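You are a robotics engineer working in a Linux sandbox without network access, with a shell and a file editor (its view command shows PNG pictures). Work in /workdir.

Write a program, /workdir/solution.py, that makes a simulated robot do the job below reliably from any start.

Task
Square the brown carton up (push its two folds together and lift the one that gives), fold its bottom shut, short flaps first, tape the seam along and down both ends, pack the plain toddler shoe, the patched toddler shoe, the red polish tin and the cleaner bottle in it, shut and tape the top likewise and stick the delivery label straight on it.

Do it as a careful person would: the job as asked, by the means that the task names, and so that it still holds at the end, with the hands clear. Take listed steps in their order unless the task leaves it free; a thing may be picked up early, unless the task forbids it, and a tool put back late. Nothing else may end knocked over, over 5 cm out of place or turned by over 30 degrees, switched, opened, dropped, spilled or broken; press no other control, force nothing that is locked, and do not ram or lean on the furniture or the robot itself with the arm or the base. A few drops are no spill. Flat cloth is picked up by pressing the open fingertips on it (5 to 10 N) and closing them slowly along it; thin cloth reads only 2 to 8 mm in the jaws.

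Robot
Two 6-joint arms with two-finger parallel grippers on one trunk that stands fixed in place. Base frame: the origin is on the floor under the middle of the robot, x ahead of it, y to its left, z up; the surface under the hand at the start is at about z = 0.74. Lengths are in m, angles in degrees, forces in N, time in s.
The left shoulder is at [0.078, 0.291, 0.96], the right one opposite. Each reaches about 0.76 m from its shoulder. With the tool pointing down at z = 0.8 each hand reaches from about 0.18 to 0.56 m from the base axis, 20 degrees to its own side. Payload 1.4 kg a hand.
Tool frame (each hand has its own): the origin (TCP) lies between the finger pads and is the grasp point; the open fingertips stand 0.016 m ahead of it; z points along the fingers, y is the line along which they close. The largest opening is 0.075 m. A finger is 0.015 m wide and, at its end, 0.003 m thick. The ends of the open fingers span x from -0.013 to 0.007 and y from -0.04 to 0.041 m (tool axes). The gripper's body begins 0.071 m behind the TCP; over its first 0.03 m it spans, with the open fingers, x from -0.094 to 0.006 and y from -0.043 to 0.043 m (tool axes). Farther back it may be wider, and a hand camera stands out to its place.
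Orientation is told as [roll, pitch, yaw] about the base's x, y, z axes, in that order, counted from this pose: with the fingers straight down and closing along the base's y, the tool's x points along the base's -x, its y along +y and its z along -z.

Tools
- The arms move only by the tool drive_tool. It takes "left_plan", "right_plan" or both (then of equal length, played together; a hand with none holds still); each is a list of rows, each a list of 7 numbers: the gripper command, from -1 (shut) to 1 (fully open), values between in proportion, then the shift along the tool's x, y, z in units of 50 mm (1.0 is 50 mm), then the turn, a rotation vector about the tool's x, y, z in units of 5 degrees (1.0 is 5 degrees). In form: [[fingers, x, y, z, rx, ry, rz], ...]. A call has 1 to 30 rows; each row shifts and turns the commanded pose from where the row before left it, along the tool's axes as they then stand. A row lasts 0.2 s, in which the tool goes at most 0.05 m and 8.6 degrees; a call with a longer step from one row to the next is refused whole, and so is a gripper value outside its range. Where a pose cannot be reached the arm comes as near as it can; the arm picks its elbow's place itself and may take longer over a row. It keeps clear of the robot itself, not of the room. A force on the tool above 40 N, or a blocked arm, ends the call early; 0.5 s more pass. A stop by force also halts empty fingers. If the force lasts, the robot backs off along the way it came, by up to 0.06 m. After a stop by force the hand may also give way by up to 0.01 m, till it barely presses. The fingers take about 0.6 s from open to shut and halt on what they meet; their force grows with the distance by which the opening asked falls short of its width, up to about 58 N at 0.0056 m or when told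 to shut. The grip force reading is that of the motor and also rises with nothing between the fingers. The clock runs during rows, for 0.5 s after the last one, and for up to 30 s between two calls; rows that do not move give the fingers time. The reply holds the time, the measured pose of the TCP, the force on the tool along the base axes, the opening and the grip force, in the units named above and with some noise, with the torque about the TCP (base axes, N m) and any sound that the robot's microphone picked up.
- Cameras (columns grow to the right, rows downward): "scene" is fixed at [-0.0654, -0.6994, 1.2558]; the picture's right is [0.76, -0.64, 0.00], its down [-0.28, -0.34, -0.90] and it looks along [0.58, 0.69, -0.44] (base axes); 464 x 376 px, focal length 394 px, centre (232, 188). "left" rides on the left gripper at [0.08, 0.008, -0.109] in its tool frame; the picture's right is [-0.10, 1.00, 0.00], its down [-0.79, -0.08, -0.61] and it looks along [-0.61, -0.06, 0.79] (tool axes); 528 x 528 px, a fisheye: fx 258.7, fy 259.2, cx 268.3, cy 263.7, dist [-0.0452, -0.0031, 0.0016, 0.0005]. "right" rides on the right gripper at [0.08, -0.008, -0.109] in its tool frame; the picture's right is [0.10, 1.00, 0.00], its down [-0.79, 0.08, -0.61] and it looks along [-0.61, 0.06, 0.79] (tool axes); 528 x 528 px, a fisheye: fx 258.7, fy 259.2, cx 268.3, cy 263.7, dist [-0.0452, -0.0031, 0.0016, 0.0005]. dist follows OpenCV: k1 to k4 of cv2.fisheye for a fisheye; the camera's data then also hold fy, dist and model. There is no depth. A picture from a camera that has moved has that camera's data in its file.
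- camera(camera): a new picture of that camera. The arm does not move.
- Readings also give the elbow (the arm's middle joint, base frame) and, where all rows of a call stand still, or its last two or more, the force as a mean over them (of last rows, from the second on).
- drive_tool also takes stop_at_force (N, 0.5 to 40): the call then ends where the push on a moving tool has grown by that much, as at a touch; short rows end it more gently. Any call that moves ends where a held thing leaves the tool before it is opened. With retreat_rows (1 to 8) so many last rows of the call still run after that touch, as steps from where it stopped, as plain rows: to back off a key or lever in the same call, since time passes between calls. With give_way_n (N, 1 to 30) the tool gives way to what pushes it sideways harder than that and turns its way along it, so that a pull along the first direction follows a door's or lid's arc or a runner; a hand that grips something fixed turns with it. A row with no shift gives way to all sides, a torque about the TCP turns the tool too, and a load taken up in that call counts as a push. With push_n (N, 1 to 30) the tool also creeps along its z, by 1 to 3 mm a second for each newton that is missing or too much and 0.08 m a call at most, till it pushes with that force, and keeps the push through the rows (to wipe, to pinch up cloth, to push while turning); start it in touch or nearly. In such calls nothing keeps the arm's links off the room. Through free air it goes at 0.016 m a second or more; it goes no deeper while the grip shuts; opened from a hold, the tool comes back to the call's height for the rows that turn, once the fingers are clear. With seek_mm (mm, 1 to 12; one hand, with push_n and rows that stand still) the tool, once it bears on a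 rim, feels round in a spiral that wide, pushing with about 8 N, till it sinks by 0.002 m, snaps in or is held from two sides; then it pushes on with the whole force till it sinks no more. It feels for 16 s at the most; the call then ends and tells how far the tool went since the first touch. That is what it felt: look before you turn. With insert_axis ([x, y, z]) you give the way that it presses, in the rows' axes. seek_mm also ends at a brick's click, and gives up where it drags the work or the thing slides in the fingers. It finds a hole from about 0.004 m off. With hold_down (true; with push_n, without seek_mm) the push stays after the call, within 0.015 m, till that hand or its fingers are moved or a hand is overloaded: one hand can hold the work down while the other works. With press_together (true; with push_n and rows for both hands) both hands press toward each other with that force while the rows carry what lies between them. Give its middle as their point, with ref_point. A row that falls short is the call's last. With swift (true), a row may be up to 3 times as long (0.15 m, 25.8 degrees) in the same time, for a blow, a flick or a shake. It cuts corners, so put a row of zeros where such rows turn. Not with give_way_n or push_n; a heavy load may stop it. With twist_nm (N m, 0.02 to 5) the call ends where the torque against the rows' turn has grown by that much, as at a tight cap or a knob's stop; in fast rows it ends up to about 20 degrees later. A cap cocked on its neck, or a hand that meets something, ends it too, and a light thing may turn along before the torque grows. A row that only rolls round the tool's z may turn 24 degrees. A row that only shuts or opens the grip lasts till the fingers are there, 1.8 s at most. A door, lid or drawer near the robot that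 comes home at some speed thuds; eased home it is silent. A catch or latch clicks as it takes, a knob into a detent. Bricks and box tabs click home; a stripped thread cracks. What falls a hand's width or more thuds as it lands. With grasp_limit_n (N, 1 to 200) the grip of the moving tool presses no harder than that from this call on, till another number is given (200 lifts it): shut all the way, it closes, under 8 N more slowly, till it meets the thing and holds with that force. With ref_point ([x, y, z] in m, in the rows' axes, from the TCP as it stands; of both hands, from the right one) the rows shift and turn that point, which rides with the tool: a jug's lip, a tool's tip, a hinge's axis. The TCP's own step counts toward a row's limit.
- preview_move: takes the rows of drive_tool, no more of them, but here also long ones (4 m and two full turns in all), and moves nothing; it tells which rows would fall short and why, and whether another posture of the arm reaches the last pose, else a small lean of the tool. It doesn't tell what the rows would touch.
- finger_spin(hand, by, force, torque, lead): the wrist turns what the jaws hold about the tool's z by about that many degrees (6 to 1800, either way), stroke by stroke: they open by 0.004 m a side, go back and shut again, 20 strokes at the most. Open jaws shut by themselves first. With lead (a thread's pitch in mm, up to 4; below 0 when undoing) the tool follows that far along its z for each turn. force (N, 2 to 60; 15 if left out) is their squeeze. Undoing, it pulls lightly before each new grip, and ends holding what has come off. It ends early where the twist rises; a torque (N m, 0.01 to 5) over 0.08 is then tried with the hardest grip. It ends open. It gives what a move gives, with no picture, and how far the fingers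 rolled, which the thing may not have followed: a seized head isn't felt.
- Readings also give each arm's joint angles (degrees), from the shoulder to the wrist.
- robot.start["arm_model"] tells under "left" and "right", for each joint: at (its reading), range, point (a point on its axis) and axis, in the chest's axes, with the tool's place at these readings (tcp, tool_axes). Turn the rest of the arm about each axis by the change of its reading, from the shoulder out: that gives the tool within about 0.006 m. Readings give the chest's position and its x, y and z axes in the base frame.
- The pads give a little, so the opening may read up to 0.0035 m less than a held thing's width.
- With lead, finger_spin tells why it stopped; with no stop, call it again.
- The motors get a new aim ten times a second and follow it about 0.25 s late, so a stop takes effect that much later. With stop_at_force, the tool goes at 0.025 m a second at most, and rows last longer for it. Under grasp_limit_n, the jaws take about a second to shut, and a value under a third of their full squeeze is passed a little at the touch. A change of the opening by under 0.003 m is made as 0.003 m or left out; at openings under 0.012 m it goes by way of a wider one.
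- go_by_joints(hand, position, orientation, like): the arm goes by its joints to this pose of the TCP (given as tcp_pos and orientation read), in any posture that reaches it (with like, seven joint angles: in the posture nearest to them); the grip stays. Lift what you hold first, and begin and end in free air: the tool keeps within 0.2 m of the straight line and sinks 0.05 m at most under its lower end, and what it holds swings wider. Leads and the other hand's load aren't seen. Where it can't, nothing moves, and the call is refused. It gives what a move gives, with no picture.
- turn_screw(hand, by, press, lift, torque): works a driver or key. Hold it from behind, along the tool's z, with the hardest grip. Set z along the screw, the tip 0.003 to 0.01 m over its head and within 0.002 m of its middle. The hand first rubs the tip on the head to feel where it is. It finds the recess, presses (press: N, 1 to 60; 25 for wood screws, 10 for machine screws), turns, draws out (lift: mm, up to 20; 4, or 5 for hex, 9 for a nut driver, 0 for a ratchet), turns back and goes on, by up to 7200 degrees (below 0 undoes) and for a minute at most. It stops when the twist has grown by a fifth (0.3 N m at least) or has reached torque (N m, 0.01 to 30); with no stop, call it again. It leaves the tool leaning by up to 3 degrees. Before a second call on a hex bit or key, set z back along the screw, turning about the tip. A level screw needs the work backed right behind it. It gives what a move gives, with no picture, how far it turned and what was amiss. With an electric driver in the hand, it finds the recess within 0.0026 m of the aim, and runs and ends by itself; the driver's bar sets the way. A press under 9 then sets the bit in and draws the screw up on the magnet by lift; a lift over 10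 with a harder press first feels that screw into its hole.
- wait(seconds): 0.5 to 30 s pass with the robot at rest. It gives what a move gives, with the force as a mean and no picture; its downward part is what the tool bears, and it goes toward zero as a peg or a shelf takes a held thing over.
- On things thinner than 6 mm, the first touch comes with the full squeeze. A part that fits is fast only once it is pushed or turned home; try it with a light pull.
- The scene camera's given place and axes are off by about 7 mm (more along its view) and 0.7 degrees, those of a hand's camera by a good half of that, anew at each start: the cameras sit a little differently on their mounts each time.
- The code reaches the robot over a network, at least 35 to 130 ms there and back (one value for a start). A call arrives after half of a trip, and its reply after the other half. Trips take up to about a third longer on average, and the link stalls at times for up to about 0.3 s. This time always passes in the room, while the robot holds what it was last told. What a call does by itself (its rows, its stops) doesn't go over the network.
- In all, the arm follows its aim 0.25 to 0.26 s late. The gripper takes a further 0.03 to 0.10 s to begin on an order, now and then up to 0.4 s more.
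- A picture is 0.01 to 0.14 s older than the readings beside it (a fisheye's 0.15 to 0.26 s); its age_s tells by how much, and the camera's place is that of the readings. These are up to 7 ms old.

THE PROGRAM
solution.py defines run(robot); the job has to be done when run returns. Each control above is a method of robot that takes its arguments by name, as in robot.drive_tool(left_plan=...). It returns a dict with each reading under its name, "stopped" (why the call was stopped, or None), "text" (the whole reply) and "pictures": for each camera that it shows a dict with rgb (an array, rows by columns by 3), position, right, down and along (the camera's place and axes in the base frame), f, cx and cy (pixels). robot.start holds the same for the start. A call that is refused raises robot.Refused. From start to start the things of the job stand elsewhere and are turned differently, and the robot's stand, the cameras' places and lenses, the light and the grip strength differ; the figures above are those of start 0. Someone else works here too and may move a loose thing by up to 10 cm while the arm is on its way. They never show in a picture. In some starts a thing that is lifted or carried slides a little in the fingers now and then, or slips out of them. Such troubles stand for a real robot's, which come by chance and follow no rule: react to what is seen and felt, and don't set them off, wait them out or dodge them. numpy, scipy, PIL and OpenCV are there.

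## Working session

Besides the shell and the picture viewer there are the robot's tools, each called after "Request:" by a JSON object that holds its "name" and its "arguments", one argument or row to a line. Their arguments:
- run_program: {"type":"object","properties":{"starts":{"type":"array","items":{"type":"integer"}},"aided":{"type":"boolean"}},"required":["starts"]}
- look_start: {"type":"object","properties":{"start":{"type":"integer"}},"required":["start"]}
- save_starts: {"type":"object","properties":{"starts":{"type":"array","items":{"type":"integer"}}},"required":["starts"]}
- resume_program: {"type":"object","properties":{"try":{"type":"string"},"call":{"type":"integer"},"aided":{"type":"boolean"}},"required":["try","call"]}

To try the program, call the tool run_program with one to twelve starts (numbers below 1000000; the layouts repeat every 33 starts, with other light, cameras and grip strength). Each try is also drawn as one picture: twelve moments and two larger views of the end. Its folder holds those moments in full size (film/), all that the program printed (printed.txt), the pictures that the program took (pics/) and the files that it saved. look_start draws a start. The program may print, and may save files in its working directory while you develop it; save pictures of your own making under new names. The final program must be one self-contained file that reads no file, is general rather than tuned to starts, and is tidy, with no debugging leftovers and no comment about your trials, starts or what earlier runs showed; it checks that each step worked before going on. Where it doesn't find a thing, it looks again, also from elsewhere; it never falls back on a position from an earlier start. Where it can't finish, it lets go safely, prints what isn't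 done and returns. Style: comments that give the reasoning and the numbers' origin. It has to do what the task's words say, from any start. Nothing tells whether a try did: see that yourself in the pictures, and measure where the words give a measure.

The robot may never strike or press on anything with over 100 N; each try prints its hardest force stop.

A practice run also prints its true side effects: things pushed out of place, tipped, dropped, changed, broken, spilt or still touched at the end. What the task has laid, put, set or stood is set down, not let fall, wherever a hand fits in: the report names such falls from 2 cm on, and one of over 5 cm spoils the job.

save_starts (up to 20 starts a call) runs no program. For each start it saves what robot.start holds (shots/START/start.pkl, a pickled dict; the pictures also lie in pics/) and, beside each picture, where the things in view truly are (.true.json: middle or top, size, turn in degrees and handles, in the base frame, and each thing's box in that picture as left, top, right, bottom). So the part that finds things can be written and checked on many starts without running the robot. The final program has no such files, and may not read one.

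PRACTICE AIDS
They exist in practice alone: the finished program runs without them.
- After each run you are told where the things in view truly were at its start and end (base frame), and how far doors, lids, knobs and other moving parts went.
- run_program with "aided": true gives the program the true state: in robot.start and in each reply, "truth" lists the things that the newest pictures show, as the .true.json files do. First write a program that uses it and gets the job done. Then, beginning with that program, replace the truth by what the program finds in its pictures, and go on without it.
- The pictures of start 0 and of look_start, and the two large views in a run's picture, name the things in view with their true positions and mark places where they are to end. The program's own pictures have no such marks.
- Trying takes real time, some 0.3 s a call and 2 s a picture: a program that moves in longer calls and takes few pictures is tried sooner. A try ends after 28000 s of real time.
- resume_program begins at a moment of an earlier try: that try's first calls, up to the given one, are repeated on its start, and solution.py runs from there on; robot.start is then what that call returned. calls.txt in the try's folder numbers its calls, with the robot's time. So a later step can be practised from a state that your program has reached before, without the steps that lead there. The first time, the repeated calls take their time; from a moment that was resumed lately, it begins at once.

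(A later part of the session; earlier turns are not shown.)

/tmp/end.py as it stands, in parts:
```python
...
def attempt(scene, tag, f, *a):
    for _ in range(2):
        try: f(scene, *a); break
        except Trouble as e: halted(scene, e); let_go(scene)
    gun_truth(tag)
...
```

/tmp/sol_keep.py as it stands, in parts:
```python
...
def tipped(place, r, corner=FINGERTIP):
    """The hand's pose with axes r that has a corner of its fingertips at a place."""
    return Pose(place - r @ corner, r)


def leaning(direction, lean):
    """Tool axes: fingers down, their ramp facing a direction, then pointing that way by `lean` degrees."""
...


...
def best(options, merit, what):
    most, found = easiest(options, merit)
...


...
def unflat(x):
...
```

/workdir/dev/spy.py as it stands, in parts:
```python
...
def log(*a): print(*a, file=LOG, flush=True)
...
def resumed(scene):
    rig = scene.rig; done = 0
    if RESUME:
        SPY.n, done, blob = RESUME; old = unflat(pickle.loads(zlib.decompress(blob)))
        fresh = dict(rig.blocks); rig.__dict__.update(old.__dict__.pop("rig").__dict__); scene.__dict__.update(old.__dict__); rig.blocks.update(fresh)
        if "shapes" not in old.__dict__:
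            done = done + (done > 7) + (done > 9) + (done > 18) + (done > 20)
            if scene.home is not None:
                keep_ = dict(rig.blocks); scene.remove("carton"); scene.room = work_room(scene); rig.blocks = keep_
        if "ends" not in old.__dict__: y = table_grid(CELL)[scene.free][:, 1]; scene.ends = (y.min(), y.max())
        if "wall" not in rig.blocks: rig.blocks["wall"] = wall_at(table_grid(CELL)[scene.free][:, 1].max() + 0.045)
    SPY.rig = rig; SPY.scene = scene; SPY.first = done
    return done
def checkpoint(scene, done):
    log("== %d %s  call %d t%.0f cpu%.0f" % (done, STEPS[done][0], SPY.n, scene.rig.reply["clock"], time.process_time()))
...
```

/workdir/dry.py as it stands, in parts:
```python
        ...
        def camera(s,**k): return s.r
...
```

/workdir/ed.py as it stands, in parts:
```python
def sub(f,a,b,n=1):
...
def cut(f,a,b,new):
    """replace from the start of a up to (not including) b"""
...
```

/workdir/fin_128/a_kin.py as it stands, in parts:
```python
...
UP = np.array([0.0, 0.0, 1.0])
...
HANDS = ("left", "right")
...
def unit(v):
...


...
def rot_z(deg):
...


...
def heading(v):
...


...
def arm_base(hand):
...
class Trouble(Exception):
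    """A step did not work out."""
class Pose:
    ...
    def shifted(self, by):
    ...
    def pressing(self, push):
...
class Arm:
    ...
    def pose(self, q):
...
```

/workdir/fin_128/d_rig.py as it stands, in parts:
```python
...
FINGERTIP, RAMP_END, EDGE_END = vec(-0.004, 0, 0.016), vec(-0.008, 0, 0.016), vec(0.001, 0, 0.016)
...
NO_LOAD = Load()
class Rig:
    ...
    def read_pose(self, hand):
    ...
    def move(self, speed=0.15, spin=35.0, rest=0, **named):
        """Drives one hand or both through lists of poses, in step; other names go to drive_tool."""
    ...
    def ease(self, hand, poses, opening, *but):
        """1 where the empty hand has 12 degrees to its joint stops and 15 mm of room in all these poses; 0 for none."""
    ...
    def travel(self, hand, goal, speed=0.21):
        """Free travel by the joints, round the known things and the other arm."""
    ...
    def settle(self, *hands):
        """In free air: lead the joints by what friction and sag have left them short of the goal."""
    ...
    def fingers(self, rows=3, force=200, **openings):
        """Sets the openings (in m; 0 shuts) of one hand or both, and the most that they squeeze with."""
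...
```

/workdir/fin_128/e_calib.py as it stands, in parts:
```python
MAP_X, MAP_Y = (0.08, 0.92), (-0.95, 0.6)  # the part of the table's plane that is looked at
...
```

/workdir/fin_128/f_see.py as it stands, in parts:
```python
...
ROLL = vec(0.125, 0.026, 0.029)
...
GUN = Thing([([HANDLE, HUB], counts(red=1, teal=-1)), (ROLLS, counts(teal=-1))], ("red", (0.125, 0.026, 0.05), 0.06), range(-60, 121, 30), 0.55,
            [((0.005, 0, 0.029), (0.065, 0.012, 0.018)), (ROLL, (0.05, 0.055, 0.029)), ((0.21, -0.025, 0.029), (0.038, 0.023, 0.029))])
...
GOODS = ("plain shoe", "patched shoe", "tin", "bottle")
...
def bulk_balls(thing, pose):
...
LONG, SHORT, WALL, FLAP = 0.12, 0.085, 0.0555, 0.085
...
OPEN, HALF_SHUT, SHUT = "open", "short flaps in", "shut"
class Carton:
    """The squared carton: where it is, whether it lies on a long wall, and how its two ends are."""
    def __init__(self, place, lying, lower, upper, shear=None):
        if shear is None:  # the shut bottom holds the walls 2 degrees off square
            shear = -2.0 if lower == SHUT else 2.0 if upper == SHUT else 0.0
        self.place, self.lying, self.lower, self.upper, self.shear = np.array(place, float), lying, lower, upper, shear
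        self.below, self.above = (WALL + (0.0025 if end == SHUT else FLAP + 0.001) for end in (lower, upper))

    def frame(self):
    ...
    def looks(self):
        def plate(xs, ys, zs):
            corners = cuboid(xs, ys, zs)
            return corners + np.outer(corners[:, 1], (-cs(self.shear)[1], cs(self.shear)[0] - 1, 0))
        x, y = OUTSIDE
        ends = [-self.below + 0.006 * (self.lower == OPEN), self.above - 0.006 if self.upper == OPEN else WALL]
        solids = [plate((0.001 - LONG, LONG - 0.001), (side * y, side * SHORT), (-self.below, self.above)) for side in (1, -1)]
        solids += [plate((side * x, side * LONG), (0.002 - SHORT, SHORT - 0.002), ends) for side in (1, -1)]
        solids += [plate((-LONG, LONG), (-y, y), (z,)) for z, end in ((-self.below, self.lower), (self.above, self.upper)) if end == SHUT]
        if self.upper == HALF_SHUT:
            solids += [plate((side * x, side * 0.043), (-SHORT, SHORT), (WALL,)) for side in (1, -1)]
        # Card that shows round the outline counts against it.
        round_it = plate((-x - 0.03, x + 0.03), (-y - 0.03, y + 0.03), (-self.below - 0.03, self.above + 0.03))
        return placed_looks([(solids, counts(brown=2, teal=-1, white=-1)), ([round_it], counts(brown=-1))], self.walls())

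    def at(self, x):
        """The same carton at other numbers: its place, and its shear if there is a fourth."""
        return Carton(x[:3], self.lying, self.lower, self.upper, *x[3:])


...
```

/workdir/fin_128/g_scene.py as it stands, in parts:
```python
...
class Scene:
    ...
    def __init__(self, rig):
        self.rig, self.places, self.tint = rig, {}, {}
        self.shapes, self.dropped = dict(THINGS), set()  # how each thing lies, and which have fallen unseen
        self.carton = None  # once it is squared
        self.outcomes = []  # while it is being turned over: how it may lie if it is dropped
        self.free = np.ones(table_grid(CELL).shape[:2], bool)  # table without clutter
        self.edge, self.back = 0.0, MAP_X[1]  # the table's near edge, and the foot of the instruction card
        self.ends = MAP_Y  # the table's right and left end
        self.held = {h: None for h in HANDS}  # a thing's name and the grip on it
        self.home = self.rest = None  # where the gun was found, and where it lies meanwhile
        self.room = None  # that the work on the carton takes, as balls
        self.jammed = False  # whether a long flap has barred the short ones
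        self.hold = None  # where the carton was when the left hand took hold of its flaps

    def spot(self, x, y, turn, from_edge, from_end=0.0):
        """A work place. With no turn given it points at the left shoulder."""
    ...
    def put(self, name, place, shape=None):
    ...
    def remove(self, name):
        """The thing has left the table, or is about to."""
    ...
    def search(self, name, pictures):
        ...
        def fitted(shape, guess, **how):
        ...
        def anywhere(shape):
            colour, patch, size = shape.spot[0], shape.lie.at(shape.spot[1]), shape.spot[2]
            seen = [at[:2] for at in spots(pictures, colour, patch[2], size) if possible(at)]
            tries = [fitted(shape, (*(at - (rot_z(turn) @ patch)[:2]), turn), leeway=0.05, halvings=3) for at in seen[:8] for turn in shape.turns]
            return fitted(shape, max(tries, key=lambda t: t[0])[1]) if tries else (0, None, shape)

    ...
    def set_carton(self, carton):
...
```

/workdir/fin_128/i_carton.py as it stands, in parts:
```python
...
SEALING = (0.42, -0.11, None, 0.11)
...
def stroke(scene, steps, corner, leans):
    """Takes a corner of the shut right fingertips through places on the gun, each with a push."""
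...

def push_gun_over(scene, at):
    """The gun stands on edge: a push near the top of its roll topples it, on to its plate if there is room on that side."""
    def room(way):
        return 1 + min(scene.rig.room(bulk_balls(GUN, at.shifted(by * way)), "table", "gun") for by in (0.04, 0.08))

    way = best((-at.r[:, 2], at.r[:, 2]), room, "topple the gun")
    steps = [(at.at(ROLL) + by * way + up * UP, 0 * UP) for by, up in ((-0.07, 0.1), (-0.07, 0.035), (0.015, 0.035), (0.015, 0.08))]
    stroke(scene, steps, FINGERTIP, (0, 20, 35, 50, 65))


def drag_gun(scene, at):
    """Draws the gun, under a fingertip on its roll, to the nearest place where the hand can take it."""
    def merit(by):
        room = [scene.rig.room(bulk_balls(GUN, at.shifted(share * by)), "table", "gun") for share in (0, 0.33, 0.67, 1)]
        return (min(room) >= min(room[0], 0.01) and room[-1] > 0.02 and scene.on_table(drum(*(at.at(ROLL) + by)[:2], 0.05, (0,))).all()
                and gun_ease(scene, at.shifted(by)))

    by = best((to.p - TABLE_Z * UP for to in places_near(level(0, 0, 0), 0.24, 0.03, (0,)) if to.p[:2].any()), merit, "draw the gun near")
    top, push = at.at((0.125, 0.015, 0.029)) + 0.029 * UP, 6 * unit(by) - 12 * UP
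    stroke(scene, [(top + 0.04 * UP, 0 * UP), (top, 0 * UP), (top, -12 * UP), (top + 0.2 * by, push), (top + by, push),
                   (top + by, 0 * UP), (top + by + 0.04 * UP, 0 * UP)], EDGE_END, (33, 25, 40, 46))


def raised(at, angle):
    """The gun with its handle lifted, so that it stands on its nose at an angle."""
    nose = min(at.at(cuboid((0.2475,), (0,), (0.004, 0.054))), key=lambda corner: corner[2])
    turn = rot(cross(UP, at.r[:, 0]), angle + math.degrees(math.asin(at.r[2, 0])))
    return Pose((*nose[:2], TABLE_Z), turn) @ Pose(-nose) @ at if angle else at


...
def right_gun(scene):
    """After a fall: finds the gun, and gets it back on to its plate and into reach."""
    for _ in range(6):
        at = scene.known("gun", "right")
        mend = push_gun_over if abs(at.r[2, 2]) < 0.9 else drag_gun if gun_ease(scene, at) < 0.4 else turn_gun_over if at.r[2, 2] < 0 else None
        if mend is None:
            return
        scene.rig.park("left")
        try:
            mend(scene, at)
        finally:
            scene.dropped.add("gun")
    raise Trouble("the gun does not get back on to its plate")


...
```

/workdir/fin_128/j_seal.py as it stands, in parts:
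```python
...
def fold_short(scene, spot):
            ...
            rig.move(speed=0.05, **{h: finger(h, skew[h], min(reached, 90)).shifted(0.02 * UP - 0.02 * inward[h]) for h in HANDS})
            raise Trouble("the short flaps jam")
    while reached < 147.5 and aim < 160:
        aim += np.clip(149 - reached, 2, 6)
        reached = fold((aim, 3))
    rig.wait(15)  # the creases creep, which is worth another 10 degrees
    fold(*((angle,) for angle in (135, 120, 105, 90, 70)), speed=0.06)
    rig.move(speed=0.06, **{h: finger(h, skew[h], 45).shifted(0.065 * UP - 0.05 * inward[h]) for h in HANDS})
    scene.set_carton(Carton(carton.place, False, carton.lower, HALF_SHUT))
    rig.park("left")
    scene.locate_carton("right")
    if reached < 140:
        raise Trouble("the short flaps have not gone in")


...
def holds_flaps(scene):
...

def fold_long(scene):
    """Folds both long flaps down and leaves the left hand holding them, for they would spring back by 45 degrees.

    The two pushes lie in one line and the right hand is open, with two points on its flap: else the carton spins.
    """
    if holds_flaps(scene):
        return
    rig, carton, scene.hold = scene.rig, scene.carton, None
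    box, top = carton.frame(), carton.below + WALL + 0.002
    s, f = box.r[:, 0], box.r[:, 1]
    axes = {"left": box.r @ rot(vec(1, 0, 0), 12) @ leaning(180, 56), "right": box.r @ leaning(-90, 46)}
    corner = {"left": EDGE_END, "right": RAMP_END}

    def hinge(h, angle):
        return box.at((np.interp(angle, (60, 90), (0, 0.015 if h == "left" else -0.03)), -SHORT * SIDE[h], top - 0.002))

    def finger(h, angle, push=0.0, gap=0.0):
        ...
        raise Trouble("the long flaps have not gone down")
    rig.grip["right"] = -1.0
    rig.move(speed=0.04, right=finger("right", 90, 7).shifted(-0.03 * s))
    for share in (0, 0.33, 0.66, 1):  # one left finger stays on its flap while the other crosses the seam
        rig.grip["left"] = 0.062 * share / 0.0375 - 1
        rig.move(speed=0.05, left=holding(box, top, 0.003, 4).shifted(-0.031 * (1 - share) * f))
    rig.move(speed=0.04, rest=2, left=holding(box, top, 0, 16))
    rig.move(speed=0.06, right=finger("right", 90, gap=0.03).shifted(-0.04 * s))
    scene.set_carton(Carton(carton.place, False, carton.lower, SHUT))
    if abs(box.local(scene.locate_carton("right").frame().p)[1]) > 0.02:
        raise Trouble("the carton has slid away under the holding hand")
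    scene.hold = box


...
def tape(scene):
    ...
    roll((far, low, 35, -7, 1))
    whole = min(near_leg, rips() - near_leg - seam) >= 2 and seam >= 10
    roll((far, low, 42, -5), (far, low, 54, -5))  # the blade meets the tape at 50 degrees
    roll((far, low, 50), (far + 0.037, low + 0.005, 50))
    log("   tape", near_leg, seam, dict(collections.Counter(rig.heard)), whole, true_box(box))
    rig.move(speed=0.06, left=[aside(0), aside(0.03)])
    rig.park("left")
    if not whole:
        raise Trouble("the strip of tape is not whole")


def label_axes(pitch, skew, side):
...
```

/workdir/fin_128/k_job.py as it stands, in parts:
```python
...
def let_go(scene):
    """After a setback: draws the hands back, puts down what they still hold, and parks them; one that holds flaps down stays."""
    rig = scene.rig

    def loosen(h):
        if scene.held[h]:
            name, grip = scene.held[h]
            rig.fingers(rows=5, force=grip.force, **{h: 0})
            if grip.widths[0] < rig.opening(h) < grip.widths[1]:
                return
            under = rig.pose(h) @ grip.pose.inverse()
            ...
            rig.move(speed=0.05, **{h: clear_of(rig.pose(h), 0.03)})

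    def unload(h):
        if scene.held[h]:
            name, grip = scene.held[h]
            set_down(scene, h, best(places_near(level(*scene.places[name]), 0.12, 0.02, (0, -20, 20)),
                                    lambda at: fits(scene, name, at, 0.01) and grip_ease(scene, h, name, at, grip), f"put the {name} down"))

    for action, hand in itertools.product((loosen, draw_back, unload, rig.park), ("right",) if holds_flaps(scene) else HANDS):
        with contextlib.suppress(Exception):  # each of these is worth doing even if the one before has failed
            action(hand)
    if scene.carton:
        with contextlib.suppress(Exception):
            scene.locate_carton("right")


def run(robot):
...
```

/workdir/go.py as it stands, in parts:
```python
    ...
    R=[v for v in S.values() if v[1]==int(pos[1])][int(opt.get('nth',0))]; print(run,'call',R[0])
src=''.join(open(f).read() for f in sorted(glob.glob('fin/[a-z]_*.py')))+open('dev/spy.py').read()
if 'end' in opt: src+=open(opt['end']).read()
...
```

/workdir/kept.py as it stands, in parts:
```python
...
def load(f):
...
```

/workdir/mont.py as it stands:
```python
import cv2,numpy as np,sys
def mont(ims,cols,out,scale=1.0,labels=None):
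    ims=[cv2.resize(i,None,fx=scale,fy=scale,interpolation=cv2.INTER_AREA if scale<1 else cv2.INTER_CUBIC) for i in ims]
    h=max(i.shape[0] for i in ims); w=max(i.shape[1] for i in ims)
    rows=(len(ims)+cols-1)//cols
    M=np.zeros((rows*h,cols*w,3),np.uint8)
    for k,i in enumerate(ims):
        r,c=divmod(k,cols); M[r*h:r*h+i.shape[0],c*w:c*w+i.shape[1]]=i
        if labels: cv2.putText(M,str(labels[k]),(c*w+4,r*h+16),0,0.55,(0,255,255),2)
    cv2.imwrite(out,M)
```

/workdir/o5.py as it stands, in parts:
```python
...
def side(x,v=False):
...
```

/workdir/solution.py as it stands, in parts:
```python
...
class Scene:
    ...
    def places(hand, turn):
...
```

Request:
{"name": "run_program", "arguments": {
  "starts": [200]
}}

```text
start 200: the program ran to its end; ended at 727 s after 391 calls; force stops 0; side effects: none; picture: runs/130_start200/film.png
truly, at the start (base frame, m): brown carton middle [0.434, -0.004, 0.742], turned -95.0 degrees; plain toddler shoe middle [0.325, 0.277, 0.761], turned -1.0 degrees; brown carton inside top [0.385, 0.001, 0.828], turned -95.0 degrees; patched toddler shoe middle [0.461, 0.176, 0.761], turned 80.0 degrees; red polish tin middle [0.455, 0.342, 0.752], turned -77.0 degrees; cleaner bottle middle [0.639, 0.179, 0.784], turned -138.0 degrees; delivery label middle [0.572, 0.301, 0.815], turned -76.0 degrees; brown carton back bottom flap middle [0.32, -0.164, 0.752], turned to 0.0 degrees (shut 90.0, open 0.0); brown carton front bottom flap middle [0.336, 0.005, 0.742], turned to 0.0 degrees (shut 90.0, open 0.0); brown carton left bottom flap middle [0.343, 0.04, 0.749], turned to 0.0 degrees (shut 90.0, open 0.0); brown carton right bottom flap middle [0.32, -0.199, 0.745], turned to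 -0.0 degrees (shut 90.0, open 0.0); brown carton back wall middle [0.418, -0.173, 0.752], turned to 178.0 degrees (shut 90.0, open 0.0); brown carton left wall middle [0.438, 0.031, 0.749], turned to 2.0 degrees (shut 90.0, open 0.0); brown carton right wall middle [0.415, -0.208, 0.745], turned to 2.0 degrees (shut 90.0, open 0.0); label feeder middle [0.597, 0.307, 0.777], turned -76.0 degrees; brown carton back top flap middle [0.517, -0.183, 0.752], turned to 0.0 degrees (shut 90.0, open 0.0)
truly, at the end (base frame, m): brown carton middle [0.474, -0.292, 0.797], turned -82.0 degrees; patched toddler shoe middle [0.41, -0.051, 0.761], turned -58.0 degrees; red polish tin middle [0.455, 0.342, 0.752], turned -77.0 degrees; cleaner bottle middle [0.639, 0.179, 0.784], turned -138.0 degrees; delivery label middle [0.572, 0.301, 0.815], turned -76.0 degrees; brown carton left wall middle [0.37, -0.181, 0.797], turned to 92.1 degrees (shut 90.0, open 0.0); brown carton left top flap middle [0.37, -0.181, 0.892], turned to 0.1 degrees (shut 90.0, open 0.0); brown carton left bottom flap middle [0.375, -0.224, 0.746], turned to 90.0 degrees (shut 90.0, open 0.0); brown carton front top flap middle [0.475, -0.292, 0.896], turned to -1.4 degrees (shut 90.0, open 0.0); brown carton back bottom flap middle [0.344, -0.305, 0.742], turned to 90.2 degrees (shut 90.0, open 0.0); brown carton back wall middle [0.301, -0.311, 0.797], turned to 87.9 degrees (shut 90.0, open 0.0); brown carton back top flap middle [0.302, -0.311, 0.896], turned to 1.0 degrees (shut 90.0, open 0.0); carton leaflet middle [0.708, -0.144, 0.873], turned -94.0 degrees; brown carton right wall middle [0.405, -0.422, 0.797], turned to 92.1 degrees (shut 90.0, open 0.0); brown carton right top flap middle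 [0.405, -0.422, 0.892], turned to 0.0 degrees (shut 90.0, open 0.0); label feeder middle [0.597, 0.307, 0.777], turned -76.0 degrees
truly, parts that move: brown carton back bottom flap turns from 90 (shut) to 0 (open) degrees: 0 at the start, -10 to 90.3 on the way, 90.2 at the end; brown carton front bottom flap turns from 90 (shut) to 0 (open) degrees: 0 at the start, -1.8 to 90.3 on the way, 90.1 at the end; brown carton left bottom flap turns from 90 (shut) to 0 (open) degrees: 0 at the start, 0 to 153.7 on the way, 90 at the end; brown carton right bottom flap turns from 90 (shut) to 0 (open) degrees: -0 at the start, -0 to 146.1 on the way, 90 at the end; brown carton back wall turns from 90 (shut) to 0 (open) degrees: 178 at the start, 45 to 178 on the way, 87.9 at the end; brown carton left wall turns from 90 (shut) to 0 (open) degrees: 2 at the start, 2 to 135 on the way, 92.1 at the end; brown carton right wall turns from 90 (shut) to 0 (open) degrees: 2 at the start, 2 to 135 on the way, 92.1 at the end; brown carton back top flap turns from 90 (shut) to 0 (open) degrees: 0 at the start, 0 to 6.1 on the way, 1 at the end
Trying to pack the patched shoe: a move was stopped: stopped in row 4 (right hand): the held thing left the tool; the commanded pose is now the measured one
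```

```bash
cd /workdir && python3 - <<'E'
s=open('dev/spy.py').read()
if 'dev_start' not in s:
    s=s.replace('''    SPY.rig = rig; SPY.scene = scene; SPY.first = done
''','''    SPY.rig = rig; SPY.scene = scene; SPY.first = done
    if "dev_start" in globals(): done = dev_start(scene)
''')
    open('dev/spy.py','w').write(s)
E
cat > dev/s129.py <<'E'
def dev_start(scene):
    rig = scene.rig; SPY.n = 588
    for n in GOODS: scene.remove(n)
    scene.remove("gun")
    rig.aim = {h: rig.read_pose(h) for h in HANDS}; rig.goal = {h: rig.pose(h) for h in HANDS}; rig.adrift = {h: True for h in HANDS}
    rig.grip = {"left": 0.062 / 0.0375 - 1, "right": 0.02 / 0.0375 - 1}; rig.trim = {h: np.zeros(6) for h in HANDS}
    rig.load = {h: NO_LOAD for h in HANDS}; scene.held = {h: None for h in HANDS}
    at = scene.spot(*SEALING); scene.set_carton(Carton((*at.p[:2], heading(at.r[:, 0])), False, SHUT, SHUT)); scene.hold = at
    scene.put("gun", (0.5, -0.33, 0)); scene.dropped.add("gun")
    log("holds", holds_flaps(scene), scene.carton.place, rig.goal["left"].p)
    STATES[0] = (0, 21, b"")
    for c in ("scene", "right"):
        SPY.camera(camera=c); log({n: {k: t.get(k) for k in ("centre", "yaw", "tilt", "handles")} for n, t in SPY.now.items() if n in ("red tape gun", "brown carton")})
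    return 21
E
grep "^==" runs/130_start200/log.txt | tail -2; python3 go.py 130_start200 15 halt=1 until=22 dry=0 end=dev/s129.py
```

```text
== 14 pack the plain shoe  call 308 t596 cpu32
== 15 pack the patched shoe  call 352 t668 cpu33
runs/130_start200 call 352
```

Request:
{"name": "resume_program", "arguments": {
  "try": "129_start200",
  "call": 588,
  "aided": true
}}

```text
start 200: the program ran to its end; ended at 1167 s after 40 calls; force stops 0; side effects: parcel front top is still touched; picture: runs/131_start200/film.png
truly, at the start (base frame, m): brown carton middle [0.434, -0.004, 0.742], turned -95.0 degrees; plain toddler shoe middle [0.325, 0.277, 0.761], turned -1.0 degrees; brown carton inside top [0.385, 0.001, 0.828], turned -95.0 degrees; patched toddler shoe middle [0.461, 0.176, 0.761], turned 80.0 degrees; red polish tin middle [0.455, 0.342, 0.752], turned -77.0 degrees; cleaner bottle middle [0.639, 0.179, 0.784], turned -138.0 degrees; delivery label middle [0.572, 0.301, 0.815], turned -76.0 degrees; brown carton back bottom flap middle [0.32, -0.164, 0.752], turned to 0.0 degrees (shut 90.0, open 0.0); brown carton front bottom flap middle [0.336, 0.005, 0.742], turned to 0.0 degrees (shut 90.0, open 0.0); brown carton left bottom flap middle [0.343, 0.04, 0.749], turned to 0.0 degrees (shut 90.0, open 0.0); brown carton right bottom flap middle [0.32, -0.199, 0.745], turned to -0.0 degrees (shut 90.0, open 0.0); brown carton back wall middle [0.418, -0.173, 0.752], turned to 178.0 degrees (shut 90.0, open 0.0); brown carton left wall middle [0.438, 0.031, 0.749], turned to 2.0 degrees (shut 90.0, open 0.0); brown carton right wall middle [0.415, -0.208, 0.745], turned to 2.0 degrees (shut 90.0, open 0.0); label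 feeder middle [0.597, 0.307, 0.777], turned -76.0 degrees; brown carton back top flap middle [0.517, -0.183, 0.752], turned to 0.0 degrees (shut 90.0, open 0.0)
truly, at the end (base frame, m): brown carton middle [0.583, -0.046, 0.797], turned -74.0 degrees; delivery label middle [0.572, 0.301, 0.815], turned -76.0 degrees; brown carton back top flap middle [0.448, -0.079, 0.879], turned to 53.3 degrees (shut 90.0, open 0.0); brown carton front top flap middle [0.547, -0.057, 0.874], turned to 61.0 degrees (shut 90.0, open 0.0); brown carton left top flap middle [0.475, 0.007, 0.85], turned to 88.9 degrees (shut 90.0, open 0.0); brown carton right top flap middle [0.522, -0.143, 0.847], turned to 92.2 degrees (shut 90.0, open 0.0); brown carton back wall middle [0.414, -0.089, 0.797], turned to 87.9 degrees (shut 90.0, open 0.0); brown carton left wall middle [0.464, 0.049, 0.797], turned to 92.1 degrees (shut 90.0, open 0.0); brown carton right wall middle [0.533, -0.185, 0.797], turned to 92.1 degrees (shut 90.0, open 0.0); brown carton right bottom flap middle [0.522, -0.143, 0.745], turned to 89.7 degrees (shut 90.0, open 0.0); carton leaflet middle [0.716, -0.144, 0.873], turned -94.0 degrees; label feeder middle [0.597, 0.307, 0.777], turned -76.0 degrees
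truly, parts that move: brown carton back bottom flap turns from 90 (shut) to 0 (open) degrees: 0 at the start, -10 to 90.3 on the way, 90 at the end; brown carton front bottom flap turns from 90 (shut) to 0 (open) degrees: 0 at the start, -2.1 to 90.3 on the way, 90 at the end; brown carton left bottom flap turns from 90 (shut) to 0 (open) degrees: 0 at the start, 0 to 158.6 on the way, 89.7 at the end; brown carton right bottom flap turns from 90 (shut) to 0 (open) degrees: -0 at the start, -0 to 147.1 on the way, 89.7 at the end; brown carton back wall turns from 90 (shut) to 0 (open) degrees: 178 at the start, 45 to 178 on the way, 87.9 at the end; brown carton left wall turns from 90 (shut) to 0 (open) degrees: 2 at the start, 2 to 135 on the way, 92.1 at the end; brown carton right wall turns from 90 (shut) to 0 (open) degrees: 2 at the start, 2 to 135 on the way, 92.1 at the end; brown carton back top flap turns from 90 (shut) to 0 (open) degrees: 0 at the start, -9.6 to 90.3 on the way, 53.3 at the end
Trying to have the tape gun ready again: no way is found to draw the gun near
```

```bash
cd /workdir && cut -c1-330 runs/131_start200/log.txt; ls runs/131_start200/*.pkl; sed -n 256,282p fin/f_see.py
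```

```text
holds True [  0.42    -0.11   131.2847] [ 0.414  -0.0906  0.8784]
#589 cam scene babf=90 batf=80 frbf=90 frtf=78 lebf=90 letf=90 lew=92 ritf=92
{'brown carton': {'centre': [0.496, -0.06, 0.797], 'yaw': -48.0, 'tilt': 90, 'handles': None}}
#590 cam right 
{'brown carton': {'centre': [0.496, -0.06, 0.797], 'yaw': -48.0, 'tilt': 90, 'handles': None}}
== 21 have the tape gun ready again  call 590 t1076 cpu1
#591
#592 R[536,-298,933] F[-8,-1,-2] o20 e[1,2,1]
#594 cam right 
#595 R[536,-402,908] F[8,-2,2] o20 e[0,2,-1]
#597 cam right batf=80 frbf=90 frtf=78 lebf=90 letf=90 lew=92 ritf=92
   search gun 0.729 -0.343 200 off -5 10 2 tilt 90 q1.00 [ 0.4 -0.9  0. ]
#598
#599 L[378,294,1180] F[0,-1,-2] o62 e[2,-1,0]
   best topple the gun [ 0.342  -0.9397  0.    ] 1.01
   best reach the gun  1
#600 R[536,-402,908] F[5,-1,1] o0 e[0,2,-1]
#601 R[575,-325,904] F[-1,1,-1] o0 e[-2,1,-2]
#602 R[578,-325,907] F[5,0,0] o0 e[0,1,-1]
   MOVED red tape gun [ 15. -33.   0.] tilt 90
#603 R[607,-405,885] F[1,0,-2] o0 e[0,2,-3]
#604 R[519,-329,911] F[-7,0,-1] o0 e[0,-1,1]
#606 cam right babf=90 batf=53 frbf=90 frtf=53 ritf=92
#607 R[462,-444,885] F[-4,2,1] o0 e[-3,0,0]
#609 cam right babf=90 batf=53 ritf=92
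   search gun 0.721 -0.341 220 off -19 28 11 tilt 90 q0.68 [ 0.4 -0.9  0. ]
   best topple the gun [ 0.6386 -0.7695  0.    ] 0.99
   best reach the gun  1
#610 R[463,-444,886] F[-2,2,1] o0 e[-1,0,1]
#611 R[569,-370,908] F[0,0,0] o0 e[0,1,2]
#612 R[570,-372,907] F[-5,0,-2] o0 e[0,1,2]
   MOVED red tape gun [ 20. -25.   0.] tilt 90
#613 R[623,-437,883] F[1,0,-2] o0 e[0,2,-1]
#614 R[517,-405,913] F[2,1,1] o0 e[3,0,3]
#616 cam right batf=53 frtf=53 ritf=92
#617 R[408,-379,1017] F[4,-1,3] o0 e[1,0,0]
#619 cam right babf=90 batf=53 frtf=53 letf=89 ritf=92
   search gun 0.774 -0.331 62 off 23 49 -158 tilt 90 q0.00 
#620 R[340,-130,920] F[2,1,0] o0 e[-1,-1,1]
#622 cam right babf=90 batf=53 frbf=90 frtf=53 lebf=90 letf=89 lew=92 ritf=92
   search gun 0.865 -0.531 160 q0.20 [0.1 1.  0. ]
#623 R[493,-42,904] F[-8,-4,-1] o0 e[-7,1,3]
#625 cam right babf=90 batf=53 frbf=90 frtf=61 lebf=90 letf=89 lew=92 ritf=92
   search gun 0.641 -0.201 108 q0.56 
TROUBLE  no way is found to draw the gun near | best < drag_gun < right_gun < put_gun_aside
#626 cam scene 
   MOVED carton leaflet [ 8. -2.  0.] tilt 0
#627 cam left batf=53 frtf=61 letf=89 lew=92 ribf=90 ritf=92
#628 cam right 
runs/131_start200/fit_597_gun.pkl
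runs/131_start200/fit_609_gun.pkl
runs/131_start200/fit_619_gun.pkl
runs/131_start200/fit_622_gun.pkl
runs/131_start200/fit_625_gun.pkl
runs/131_start200/states.pkl
    views = [View(picture, centre, radius, table) for picture in sorted(pictures, key=shows)[-most:] if shows(picture) > 0.1]
    if not views:
        return np.array(guess, float), 0.0
    areas = []  # what can't be told does not count against the model, up to half of it
    for view in views:
        solids, weights = model(guess)[0]
        mask, told = view.outline(solids), view.worth(counts(shown=1)) * (view.over_table if ONLY_OVER_TABLE & dict(weights).keys() else 1)
        areas.append(max(cv2.countNonZero(mask), 1) * max(0.5, cv2.mean(told, mask)[0]))

    def score(x):
        parts = model(x)
        return np.mean([view.score(parts, hiding) / area for view, area in zip(views, areas)])

    return climb(score, guess, steps, halvings)


def spots(pictures, colour, height, size):
    """Places where most pictures show a patch of a colour at this height, the likeliest first."""
    grid = table_grid(0.005) + height * UP
    votes, seen = 0.0, 0.5
    for picture in pictures:
        near = np.linalg.norm(grid - picture.pose.p, axis=-1) < 0.65
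        shown = near * picture.sample(picture.colours["shown"].astype(np.float32), grid)
        votes, seen = votes + shown * picture.sample(picture.colours[colour].astype(np.float32), grid), seen + shown
    share = ndimage.gaussian_filter(votes / seen, size / 0.015) - ndimage.gaussian_filter(votes / seen, size / 0.006)
    peaks = (share == ndimage.maximum_filter(share, int(size / 0.005) | 1)) & (share > 0.05)
    return grid[peaks][np.argsort(-share[peaks])]
```

```bash
cd /workdir && cat > /tmp/g.py <<'E'
exec(open('/workdir/kept.py').read())
ims=[];L=[]
for n in (597,609,619):
    d=load('/workdir/runs/131_start200/fit_%d_gun.pkl'%n); t=d['truth'].get('red tape gun'); print(n,t and (t['centre'],t['yaw'],t['handles']),d['x'])
    for p in d['pics'][:2]: ims.append(p.rgb[...,::-1].copy() if 0 else p.rgb.copy()[...,::-1].copy()); L.append(n)
f=(d['free'].astype(np.uint8)*200)[::-1,::-1]; print(MAP_X,MAP_Y,f.shape)
f=cv2.resize(f,None,fx=2,fy=2,interpolation=0); ims.append(cv2.cvtColor(f,cv2.COLOR_GRAY2BGR)[:528,-528:]); L.append('free')
mont(ims,4,'/workdir/v/m1.png',0.75,L)
S=pickle.load(open('/workdir/runs/131_start200/states.pkl','rb')); sc=unflat(pickle.loads(zlib.decompress(S[590][2])))
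for k,b in sc.rig.blocks.items(): print(k,b[0].p.round(3),round(heading(b[0].r[:,0])),b[1].round(3))
print(sc.back,sc.edge,sc.ends)
E
python3 /tmp/g.py
```

```text
597 ([0.645, -0.382, 0.79], -162.0, [[0.734, -0.353, 0.774]]) [  0.729  -0.343 200.   ]
609 ([0.659, -0.415, 0.79], -151.0, [[0.74, -0.369, 0.774]]) [  0.721   -0.3407 219.6875]
619 ([0.679, -0.44, 0.79], -140.0, [[0.751, -0.38, 0.774]]) [ 0.774 -0.331 62.5  ]
(0.08, 0.92) (-0.95, 0.6) (168, 310)
table [0.5  0.   0.64] 0 [2.  2.  0.1]
stand [-0.04   0.     0.765] 0 [0.203 0.465 0.1  ]
trunk [-0.1   0.    1.15] 0 [0.1  0.08 0.3 ]
left shoulder [0.06 0.3  0.96] 0 [0.06 0.06 0.07]
right shoulder [ 0.06 -0.3   0.96] 0 [0.06 0.06 0.07]
wall [0.5   1.075 1.   ] 0 [2.  0.5 1. ]
instructions [ 0.756 -0.13   0.779] 0 [0.1   0.205 0.23 ]
label 0 [0.595 0.312 0.777] 14 [0.06  0.06  0.037]
clutter 1 [ 0.428 -0.662  0.74 ] 90 [0.023 0.022 0.11 ]
clutter 2 [ 0.697 -0.673  0.74 ] 90 [0.058 0.053 0.11 ]
clutter 3 [ 0.808 -0.5    0.74 ] 90 [0.025 0.027 0.11 ]
clutter 4 [0.848 0.358 0.74 ] 90 [0.147 0.068 0.11 ]
clutter 5 [ 0.883 -0.488  0.74 ] 90 [0.032 0.033 0.11 ]
carton [ 0.42  -0.11   0.798] 131 [0.127 0.089 0.058]
gun 0 [ 0.505 -0.33   0.769] 0 [0.065 0.012 0.018]
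gun 1 [ 0.625 -0.304  0.769] 0 [0.05  0.055 0.029]
gun 2 [ 0.71  -0.355  0.769] 0 [0.038 0.023 0.029]
0.6200000000000004 0.21000000000000013 [-0.725  0.53 ]
```

View /workdir/v/m1.png

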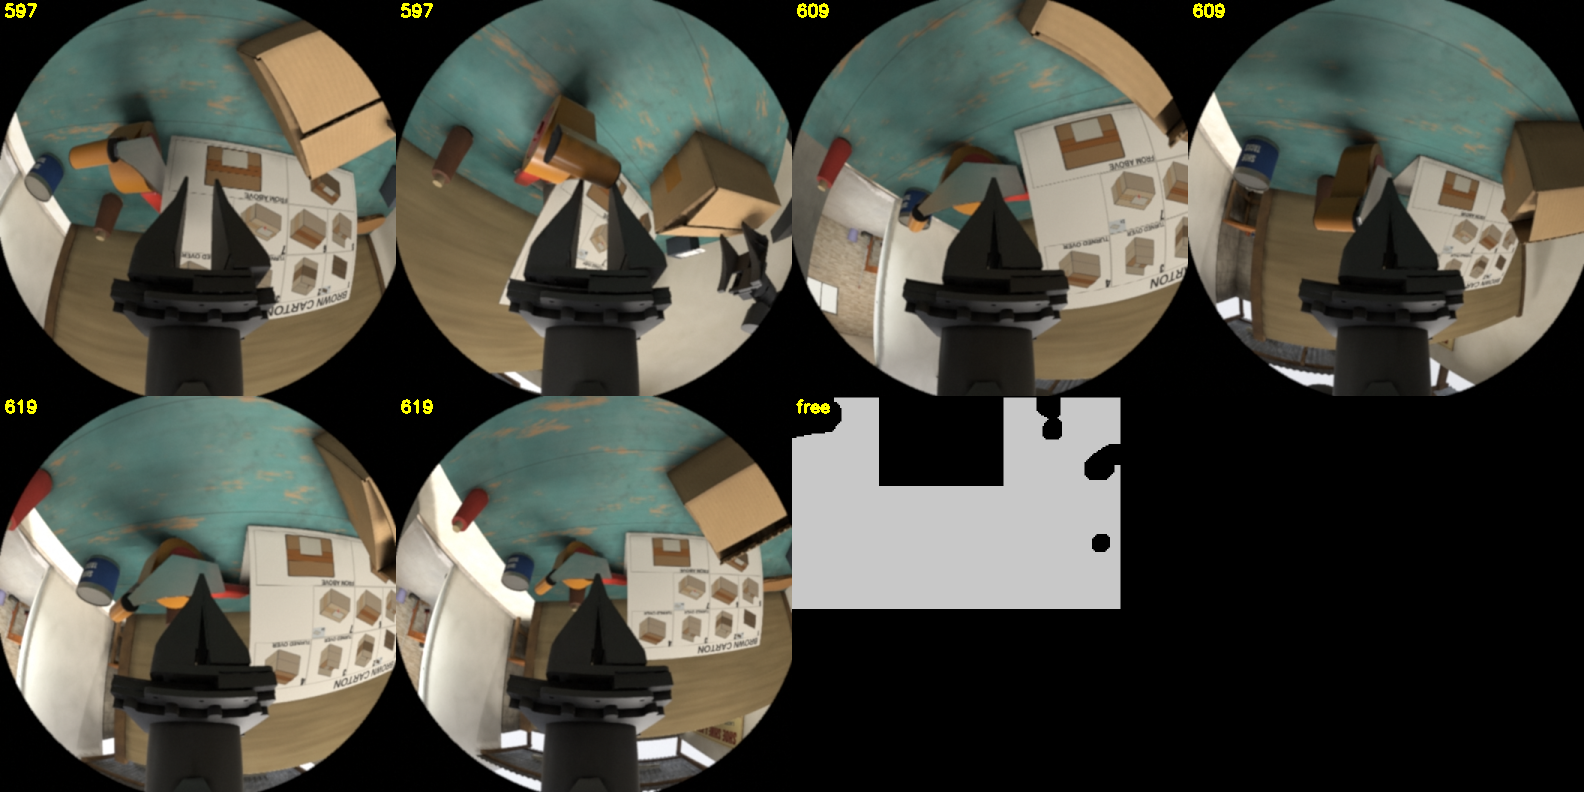

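```bash
cd /workdir && grep -n "OPEN, HALF_SHUT\|OPEN =\|^LONG\|^OUTSIDE" fin/*.py; grep -n "outcomes\|stroke(" fin/*.py | cut -c1-170; sed -n 186,193p fin/f_see.py; cat ed.py
```

```text
fin/f_see.py:189:LONG, SHORT, WALL, FLAP = 0.12, 0.085, 0.0555, 0.085
fin/f_see.py:190:OUTSIDE = vec(0.124, 0.089)
fin/f_see.py:191:OPEN, HALF_SHUT, SHUT = "open", "short flaps in", "shut"
fin/g_scene.py:35:        self.outcomes = []  # while it is being turned over: how it may lie if it is dropped
fin/g_scene.py:244:        carton, agrees = max((self.fit_carton(pictures, c, shear_step) for c in (self.carton, *self.outcomes)), key=lambda f: f[1])
fin/g_scene.py:257:        self.outcomes = []
fin/i_carton.py:52:def stroke(scene, steps, corner, leans):
fin/i_carton.py:71:    stroke(scene, steps, FINGERTIP, (0, 20, 35, 50, 65))
fin/i_carton.py:83:    stroke(scene, [(top + 0.04 * UP, 0 * UP), (top, 0 * UP), (top, -12 * UP), (top + 0.2 * by, push), (top + by, push),
fin/i_carton.py:358:    rig.load["right"], scene.outcomes = Load(weight=1.3), on_the_way(carton, standing)
fin/i_carton.py:366:    scene.outcomes = []
fin/i_carton.py:437:    scene.outcomes = on_the_way(carton, lying)
fin/i_carton.py:444:    scene.outcomes = []

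# The squared carton: creases 240 by 170 mm apart, walls 111 mm high, long flaps 85 and short ones 79 mm, board 4 mm.
# Its frame lies amid the walls, with x along the long walls (to the robot's left) and y toward the robot.
LONG, SHORT, WALL, FLAP = 0.12, 0.085, 0.0555, 0.085
OUTSIDE = vec(0.124, 0.089)
OPEN, HALF_SHUT, SHUT = "open", "short flaps in", "shut"


def sub(f,a,b,n=1):
    f=f if '/' in f else __import__('glob').glob('/workdir/fin/'+f+'_*.py')[0]
    s=open(f).read(); assert s.count(a)>=1,(f,a); assert n==0 or s.count(a)==1,('many',f,a); open(f,'w').write(s.replace(a,b))
def cut(f,a,b,new):
    """replace from the start of a up to (not including) b"""
    f=f if '/' in f else __import__('glob').glob('/workdir/fin/'+f+'_*.py')[0]
    s=open(f).read(); assert s.count(a)==1,(f,a,s.count(a)); i=s.index(a); j=s.index(b,i+1) if b else len(s); open(f,'w').write(s[:i]+new+s[j:])
```

```bash
cd /workdir && cat > /tmp/e.py <<'E'
exec(open('/workdir/ed.py').read())
cut('i','def stroke(scene','def push_gun_over','''def drag(scene, top, by):
    """Draws a place on the gun's roll along under the shut right fingertips, which press on it with 12 N."""
    rig, outward, light, push = scene.rig, heading(top - arm_base("right")), np.zeros(3), 6 * unit(by) - 12 * UP
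    steps = [(top + 0.04 * UP, light), (top, light), (top, -12 * UP), (top + 0.2 * by, push), (top + by, push), (top + by, light),
             (top + by + 0.04 * UP, light)]
    ways = ([tipped(place, leaning(outward + swing, lean), EDGE_END).pressing(force) for place, force in steps]
            for lean in (33, 25, 40, 46) for swing in (0, 30, -30))
    way = best(ways, lambda poses: rig.ease("right", poses, 0, "gun"), "reach the gun")
    rig.fingers(right=0)
    rig.travel("right", way[0])
    rig.settle("right")
    rig.move(speed=0.04, right=way[1:])


''')
cut('i','def push_gun_over','def drag_gun','''def topple_gun(scene, at):
    """The gun stands on edge, where a push would only slide it. Dragged sideways by the top of its roll it topples
    after 5 cm: on to its plate, if there is room on that side."""
    def room(way):
        return 1 + min(scene.rig.room(bulk_balls(GUN, at.shifted(by * way)), "table", "gun") for by in (0.04, 0.08))

    way = best((-at.r[:, 2], at.r[:, 2]), room, "topple the gun")
    drag(scene, at.at(ROLL) + 0.055 * UP - 0.005 * way, 0.07 * way)


''')
cut('i','    top, push = at.at((0.125, 0.015, 0.029))','\n\ndef raised','''    drag(scene, at.at((0.125, 0.015, 0.029)) + 0.029 * UP, by)
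''')
sub('i','mend = push_gun_over if','mend = topple_gun if')
sub('f','OPEN, HALF_SHUT, SHUT = "open", "short flaps in", "shut"','OPEN, HALF_SHUT, SPRUNG, SHUT = "open", "short flaps in", "long flaps sprung back", "shut"')
sub('f','''        self.below, self.above = (WALL + (0.0025 if end == SHUT else FLAP + 0.001) for end in (lower, upper))
''','''        self.below, self.above = (WALL + {SHUT: 0.0025, SPRUNG: 0.052}.get(end, FLAP + 0.001) for end in (lower, upper))
''')
sub('f','''        solids = [plate((0.001 - LONG, LONG - 0.001), (side * y, side * SHORT), (-self.below, self.above)) for side in (1, -1)]
''','''        rim = WALL if self.upper == SPRUNG else self.above
        solids = [plate((0.001 - LONG, LONG - 0.001), (side * y, side * SHORT), (-self.below, rim)) for side in (1, -1)]
''')
sub('f','''        if self.upper == HALF_SHUT:
            solids += [plate((side * x, side * 0.043), (-SHORT, SHORT), (WALL,)) for side in (1, -1)]
''','''        if self.upper in (HALF_SHUT, SPRUNG):
            solids += [plate((side * x, side * 0.043), (-SHORT, SHORT), (WALL,)) for side in (1, -1)]
        if self.upper == SPRUNG:
            solids += [np.vstack([plate((-LONG, LONG), (side * out,), (z,)) for out, z in ((y, WALL), (0.02, self.above))]) for side in (1, -1)]
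''')
sub('f','''    def at(self, x):
        """The same carton''','''    def topped(self, upper):
        """The same carton, upright, with its upper flaps otherwise."""
        return Carton(self.place, False, self.lower, upper)

    def at(self, x):
        """The same carton''')
sub('j','scene.set_carton(Carton(carton.place, False, carton.lower, HALF_SHUT))','scene.set_carton(carton.topped(HALF_SHUT))')
sub('j','''    scene.set_carton(Carton(carton.place, False, carton.lower, SHUT))
''','''    scene.set_carton(carton.topped(SHUT))
    scene.outcomes, scene.untaped = [], True
''')
sub('j','''    rig, carton, scene.hold = scene.rig, scene.carton, None
''','''    rig, carton, scene.hold = scene.rig, scene.carton.topped(HALF_SHUT), None
    scene.set_carton(carton)
    scene.outcomes = [carton.topped(SPRUNG)]
''')
sub('j','''def fold_long(scene):
''','''def free_flaps(scene):
    """The left hand rises off long flaps that have no tape on them. They spring back by 37 degrees, and take more room."""
    shut, scene.untaped, scene.hold = scene.carton, False, None
    scene.set_carton(shut.topped(SPRUNG))
    scene.outcomes = [shut]
    scene.rig.move(speed=0.04, left=scene.rig.pose("left").shifted(0.075 * UP))


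def fold_long(scene):
''')
sub('j','''        raise Trouble("the strip of tape is not whole")
''','''        raise Trouble("the strip of tape is not whole")
    scene.untaped = False
''')
sub('g','''        self.outcomes = []  # while it is being turned over: how it may lie if it is dropped
''','''        self.outcomes = []  # how else it may be if the present step fails
''')
sub('g','''        self.hold = None  # where the carton was when the left hand took hold of its flaps
''','''        self.untaped = False  # whether the long flaps are down, but not yet taped
        self.hold = None  # where the carton was when the left hand took hold of them
''')
sub('g','''            tries = [fitted(shape, (*(at - (rot_z(turn) @ patch)[:2]), turn), leeway=0.05, halvings=3) for at in seen[:8] for turn in shape.turns]
''','''            guesses = [(*(at - (rot_z(turn) @ patch)[:2]), turn) for at in seen[:8] for turn in shape.turns]
            if shape.hiding:  # the patch may face away from the camera
                guesses += [self.places[name] + (0, 0, turn) for turn in (-20, 0, 20)]
            tries = [fitted(shape, guess, leeway=0.05, halvings=3) for guess in guesses]
''')
sub('k','''    """After a setback: draws the hands back, puts down what they still hold, and parks them; one that holds flaps down stays."""
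''','''    """After a setback: draws the hands back, puts down what they still hold, and parks them.

    A hand that holds flaps down stays, unless the gun has fallen: getting that back takes room.
    """
''')
sub('k','''    for action, hand in itertools.product((loosen, draw_back, unload, rig.park), ("right",) if holds_flaps(scene) else HANDS):
        with contextlib.suppress(Exception):  # each of these is worth doing even if the one before has failed
            action(hand)
''','''    def leave_flaps(h):
        if h == "right" and scene.untaped and ("gun" in scene.dropped or not holds_flaps(scene)):
            free_flaps(scene)

    for action, hand in itertools.product((loosen, leave_flaps, draw_back, unload, rig.park), HANDS):
        if hand == "right" or not holds_flaps(scene):
            with contextlib.suppress(Exception):  # each of these is worth doing even if the one before has failed
                action(hand)
''')
E
python3 /tmp/e.py && grep -n "HANDS =" fin/*.py && sed -n 50,92p fin/k_job.py
```

```text
fin/a_kin.py:21:HANDS = ("left", "right")

    A hand that holds flaps down stays, unless the gun has fallen: getting that back takes room.
    """
    rig = scene.rig

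    def loosen(h):
        if scene.held[h]:
            name, grip = scene.held[h]
            rig.fingers(rows=5, force=grip.force, **{h: 0})
            if grip.widths[0] < rig.opening(h) < grip.widths[1]:
                return
            under = rig.pose(h) @ grip.pose.inverse()
            scene.put(name, (*under.p[:2], heading(under.r[:, 0])))  # it has fallen about there
            scene.dropped.add(name)
        release(scene, h, max(rig.opening(h) + 0.012, 0.02))

    def draw_back(h):
        if np.linalg.norm(rig.pose(h).p - PARKED[h].p) > 0.03:
            rig.move(speed=0.05, **{h: clear_of(rig.pose(h), 0.03)})

    def unload(h):
        if scene.held[h]:
            name, grip = scene.held[h]
            set_down(scene, h, best(places_near(level(*scene.places[name]), 0.12, 0.02, (0, -20, 20)),
                                    lambda at: fits(scene, name, at, 0.01) and grip_ease(scene, h, name, at, grip), f"put the {name} down"))

    def leave_flaps(h):
        if h == "right" and scene.untaped and ("gun" in scene.dropped or not holds_flaps(scene)):
            free_flaps(scene)

    for action, hand in itertools.product((loosen, leave_flaps, draw_back, unload, rig.park), HANDS):
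        if hand == "right" or not holds_flaps(scene):
            with contextlib.suppress(Exception):  # each of these is worth doing even if the one before has failed
                action(hand)
    if scene.carton:
            scene.locate_carton("right")


def run(robot):
    robot = spied(robot)  # dev
    scene, done, setbacks = Scene(Rig(robot)), 0, collections.Counter()
    done = resumed(scene)  # dev
```

```bash
cd /workdir && cat > /tmp/e.py <<'E'
exec(open('/workdir/ed.py').read())
cut('k','    def leave_flaps(h):','\n\ndef run(robot)','''    def attempt(action, argument):
        with contextlib.suppress(Exception):  # each of these is worth doing even if the one before has failed
            action(argument)

    def free_hands():
        return ("right",) if holds_flaps(scene) else HANDS

    for hand in free_hands():
        attempt(loosen, hand)
    if scene.untaped and ("gun" in scene.dropped or not holds_flaps(scene)):
        attempt(free_flaps, scene)
    for action, hand in itertools.product((draw_back, unload, rig.park), free_hands()):
        attempt(action, hand)
    if scene.carton:
        attempt(scene.locate_carton, "right")
''')
sub('/workdir/dev/s129.py','    return 21','    scene.untaped = True; let_go(scene)\n    return 21')
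E
python3 /tmp/e.py && python3 go.py 130_start200 15 halt=1 dry=0 end=dev/s129.py
```

```text
runs/130_start200 call 352
```

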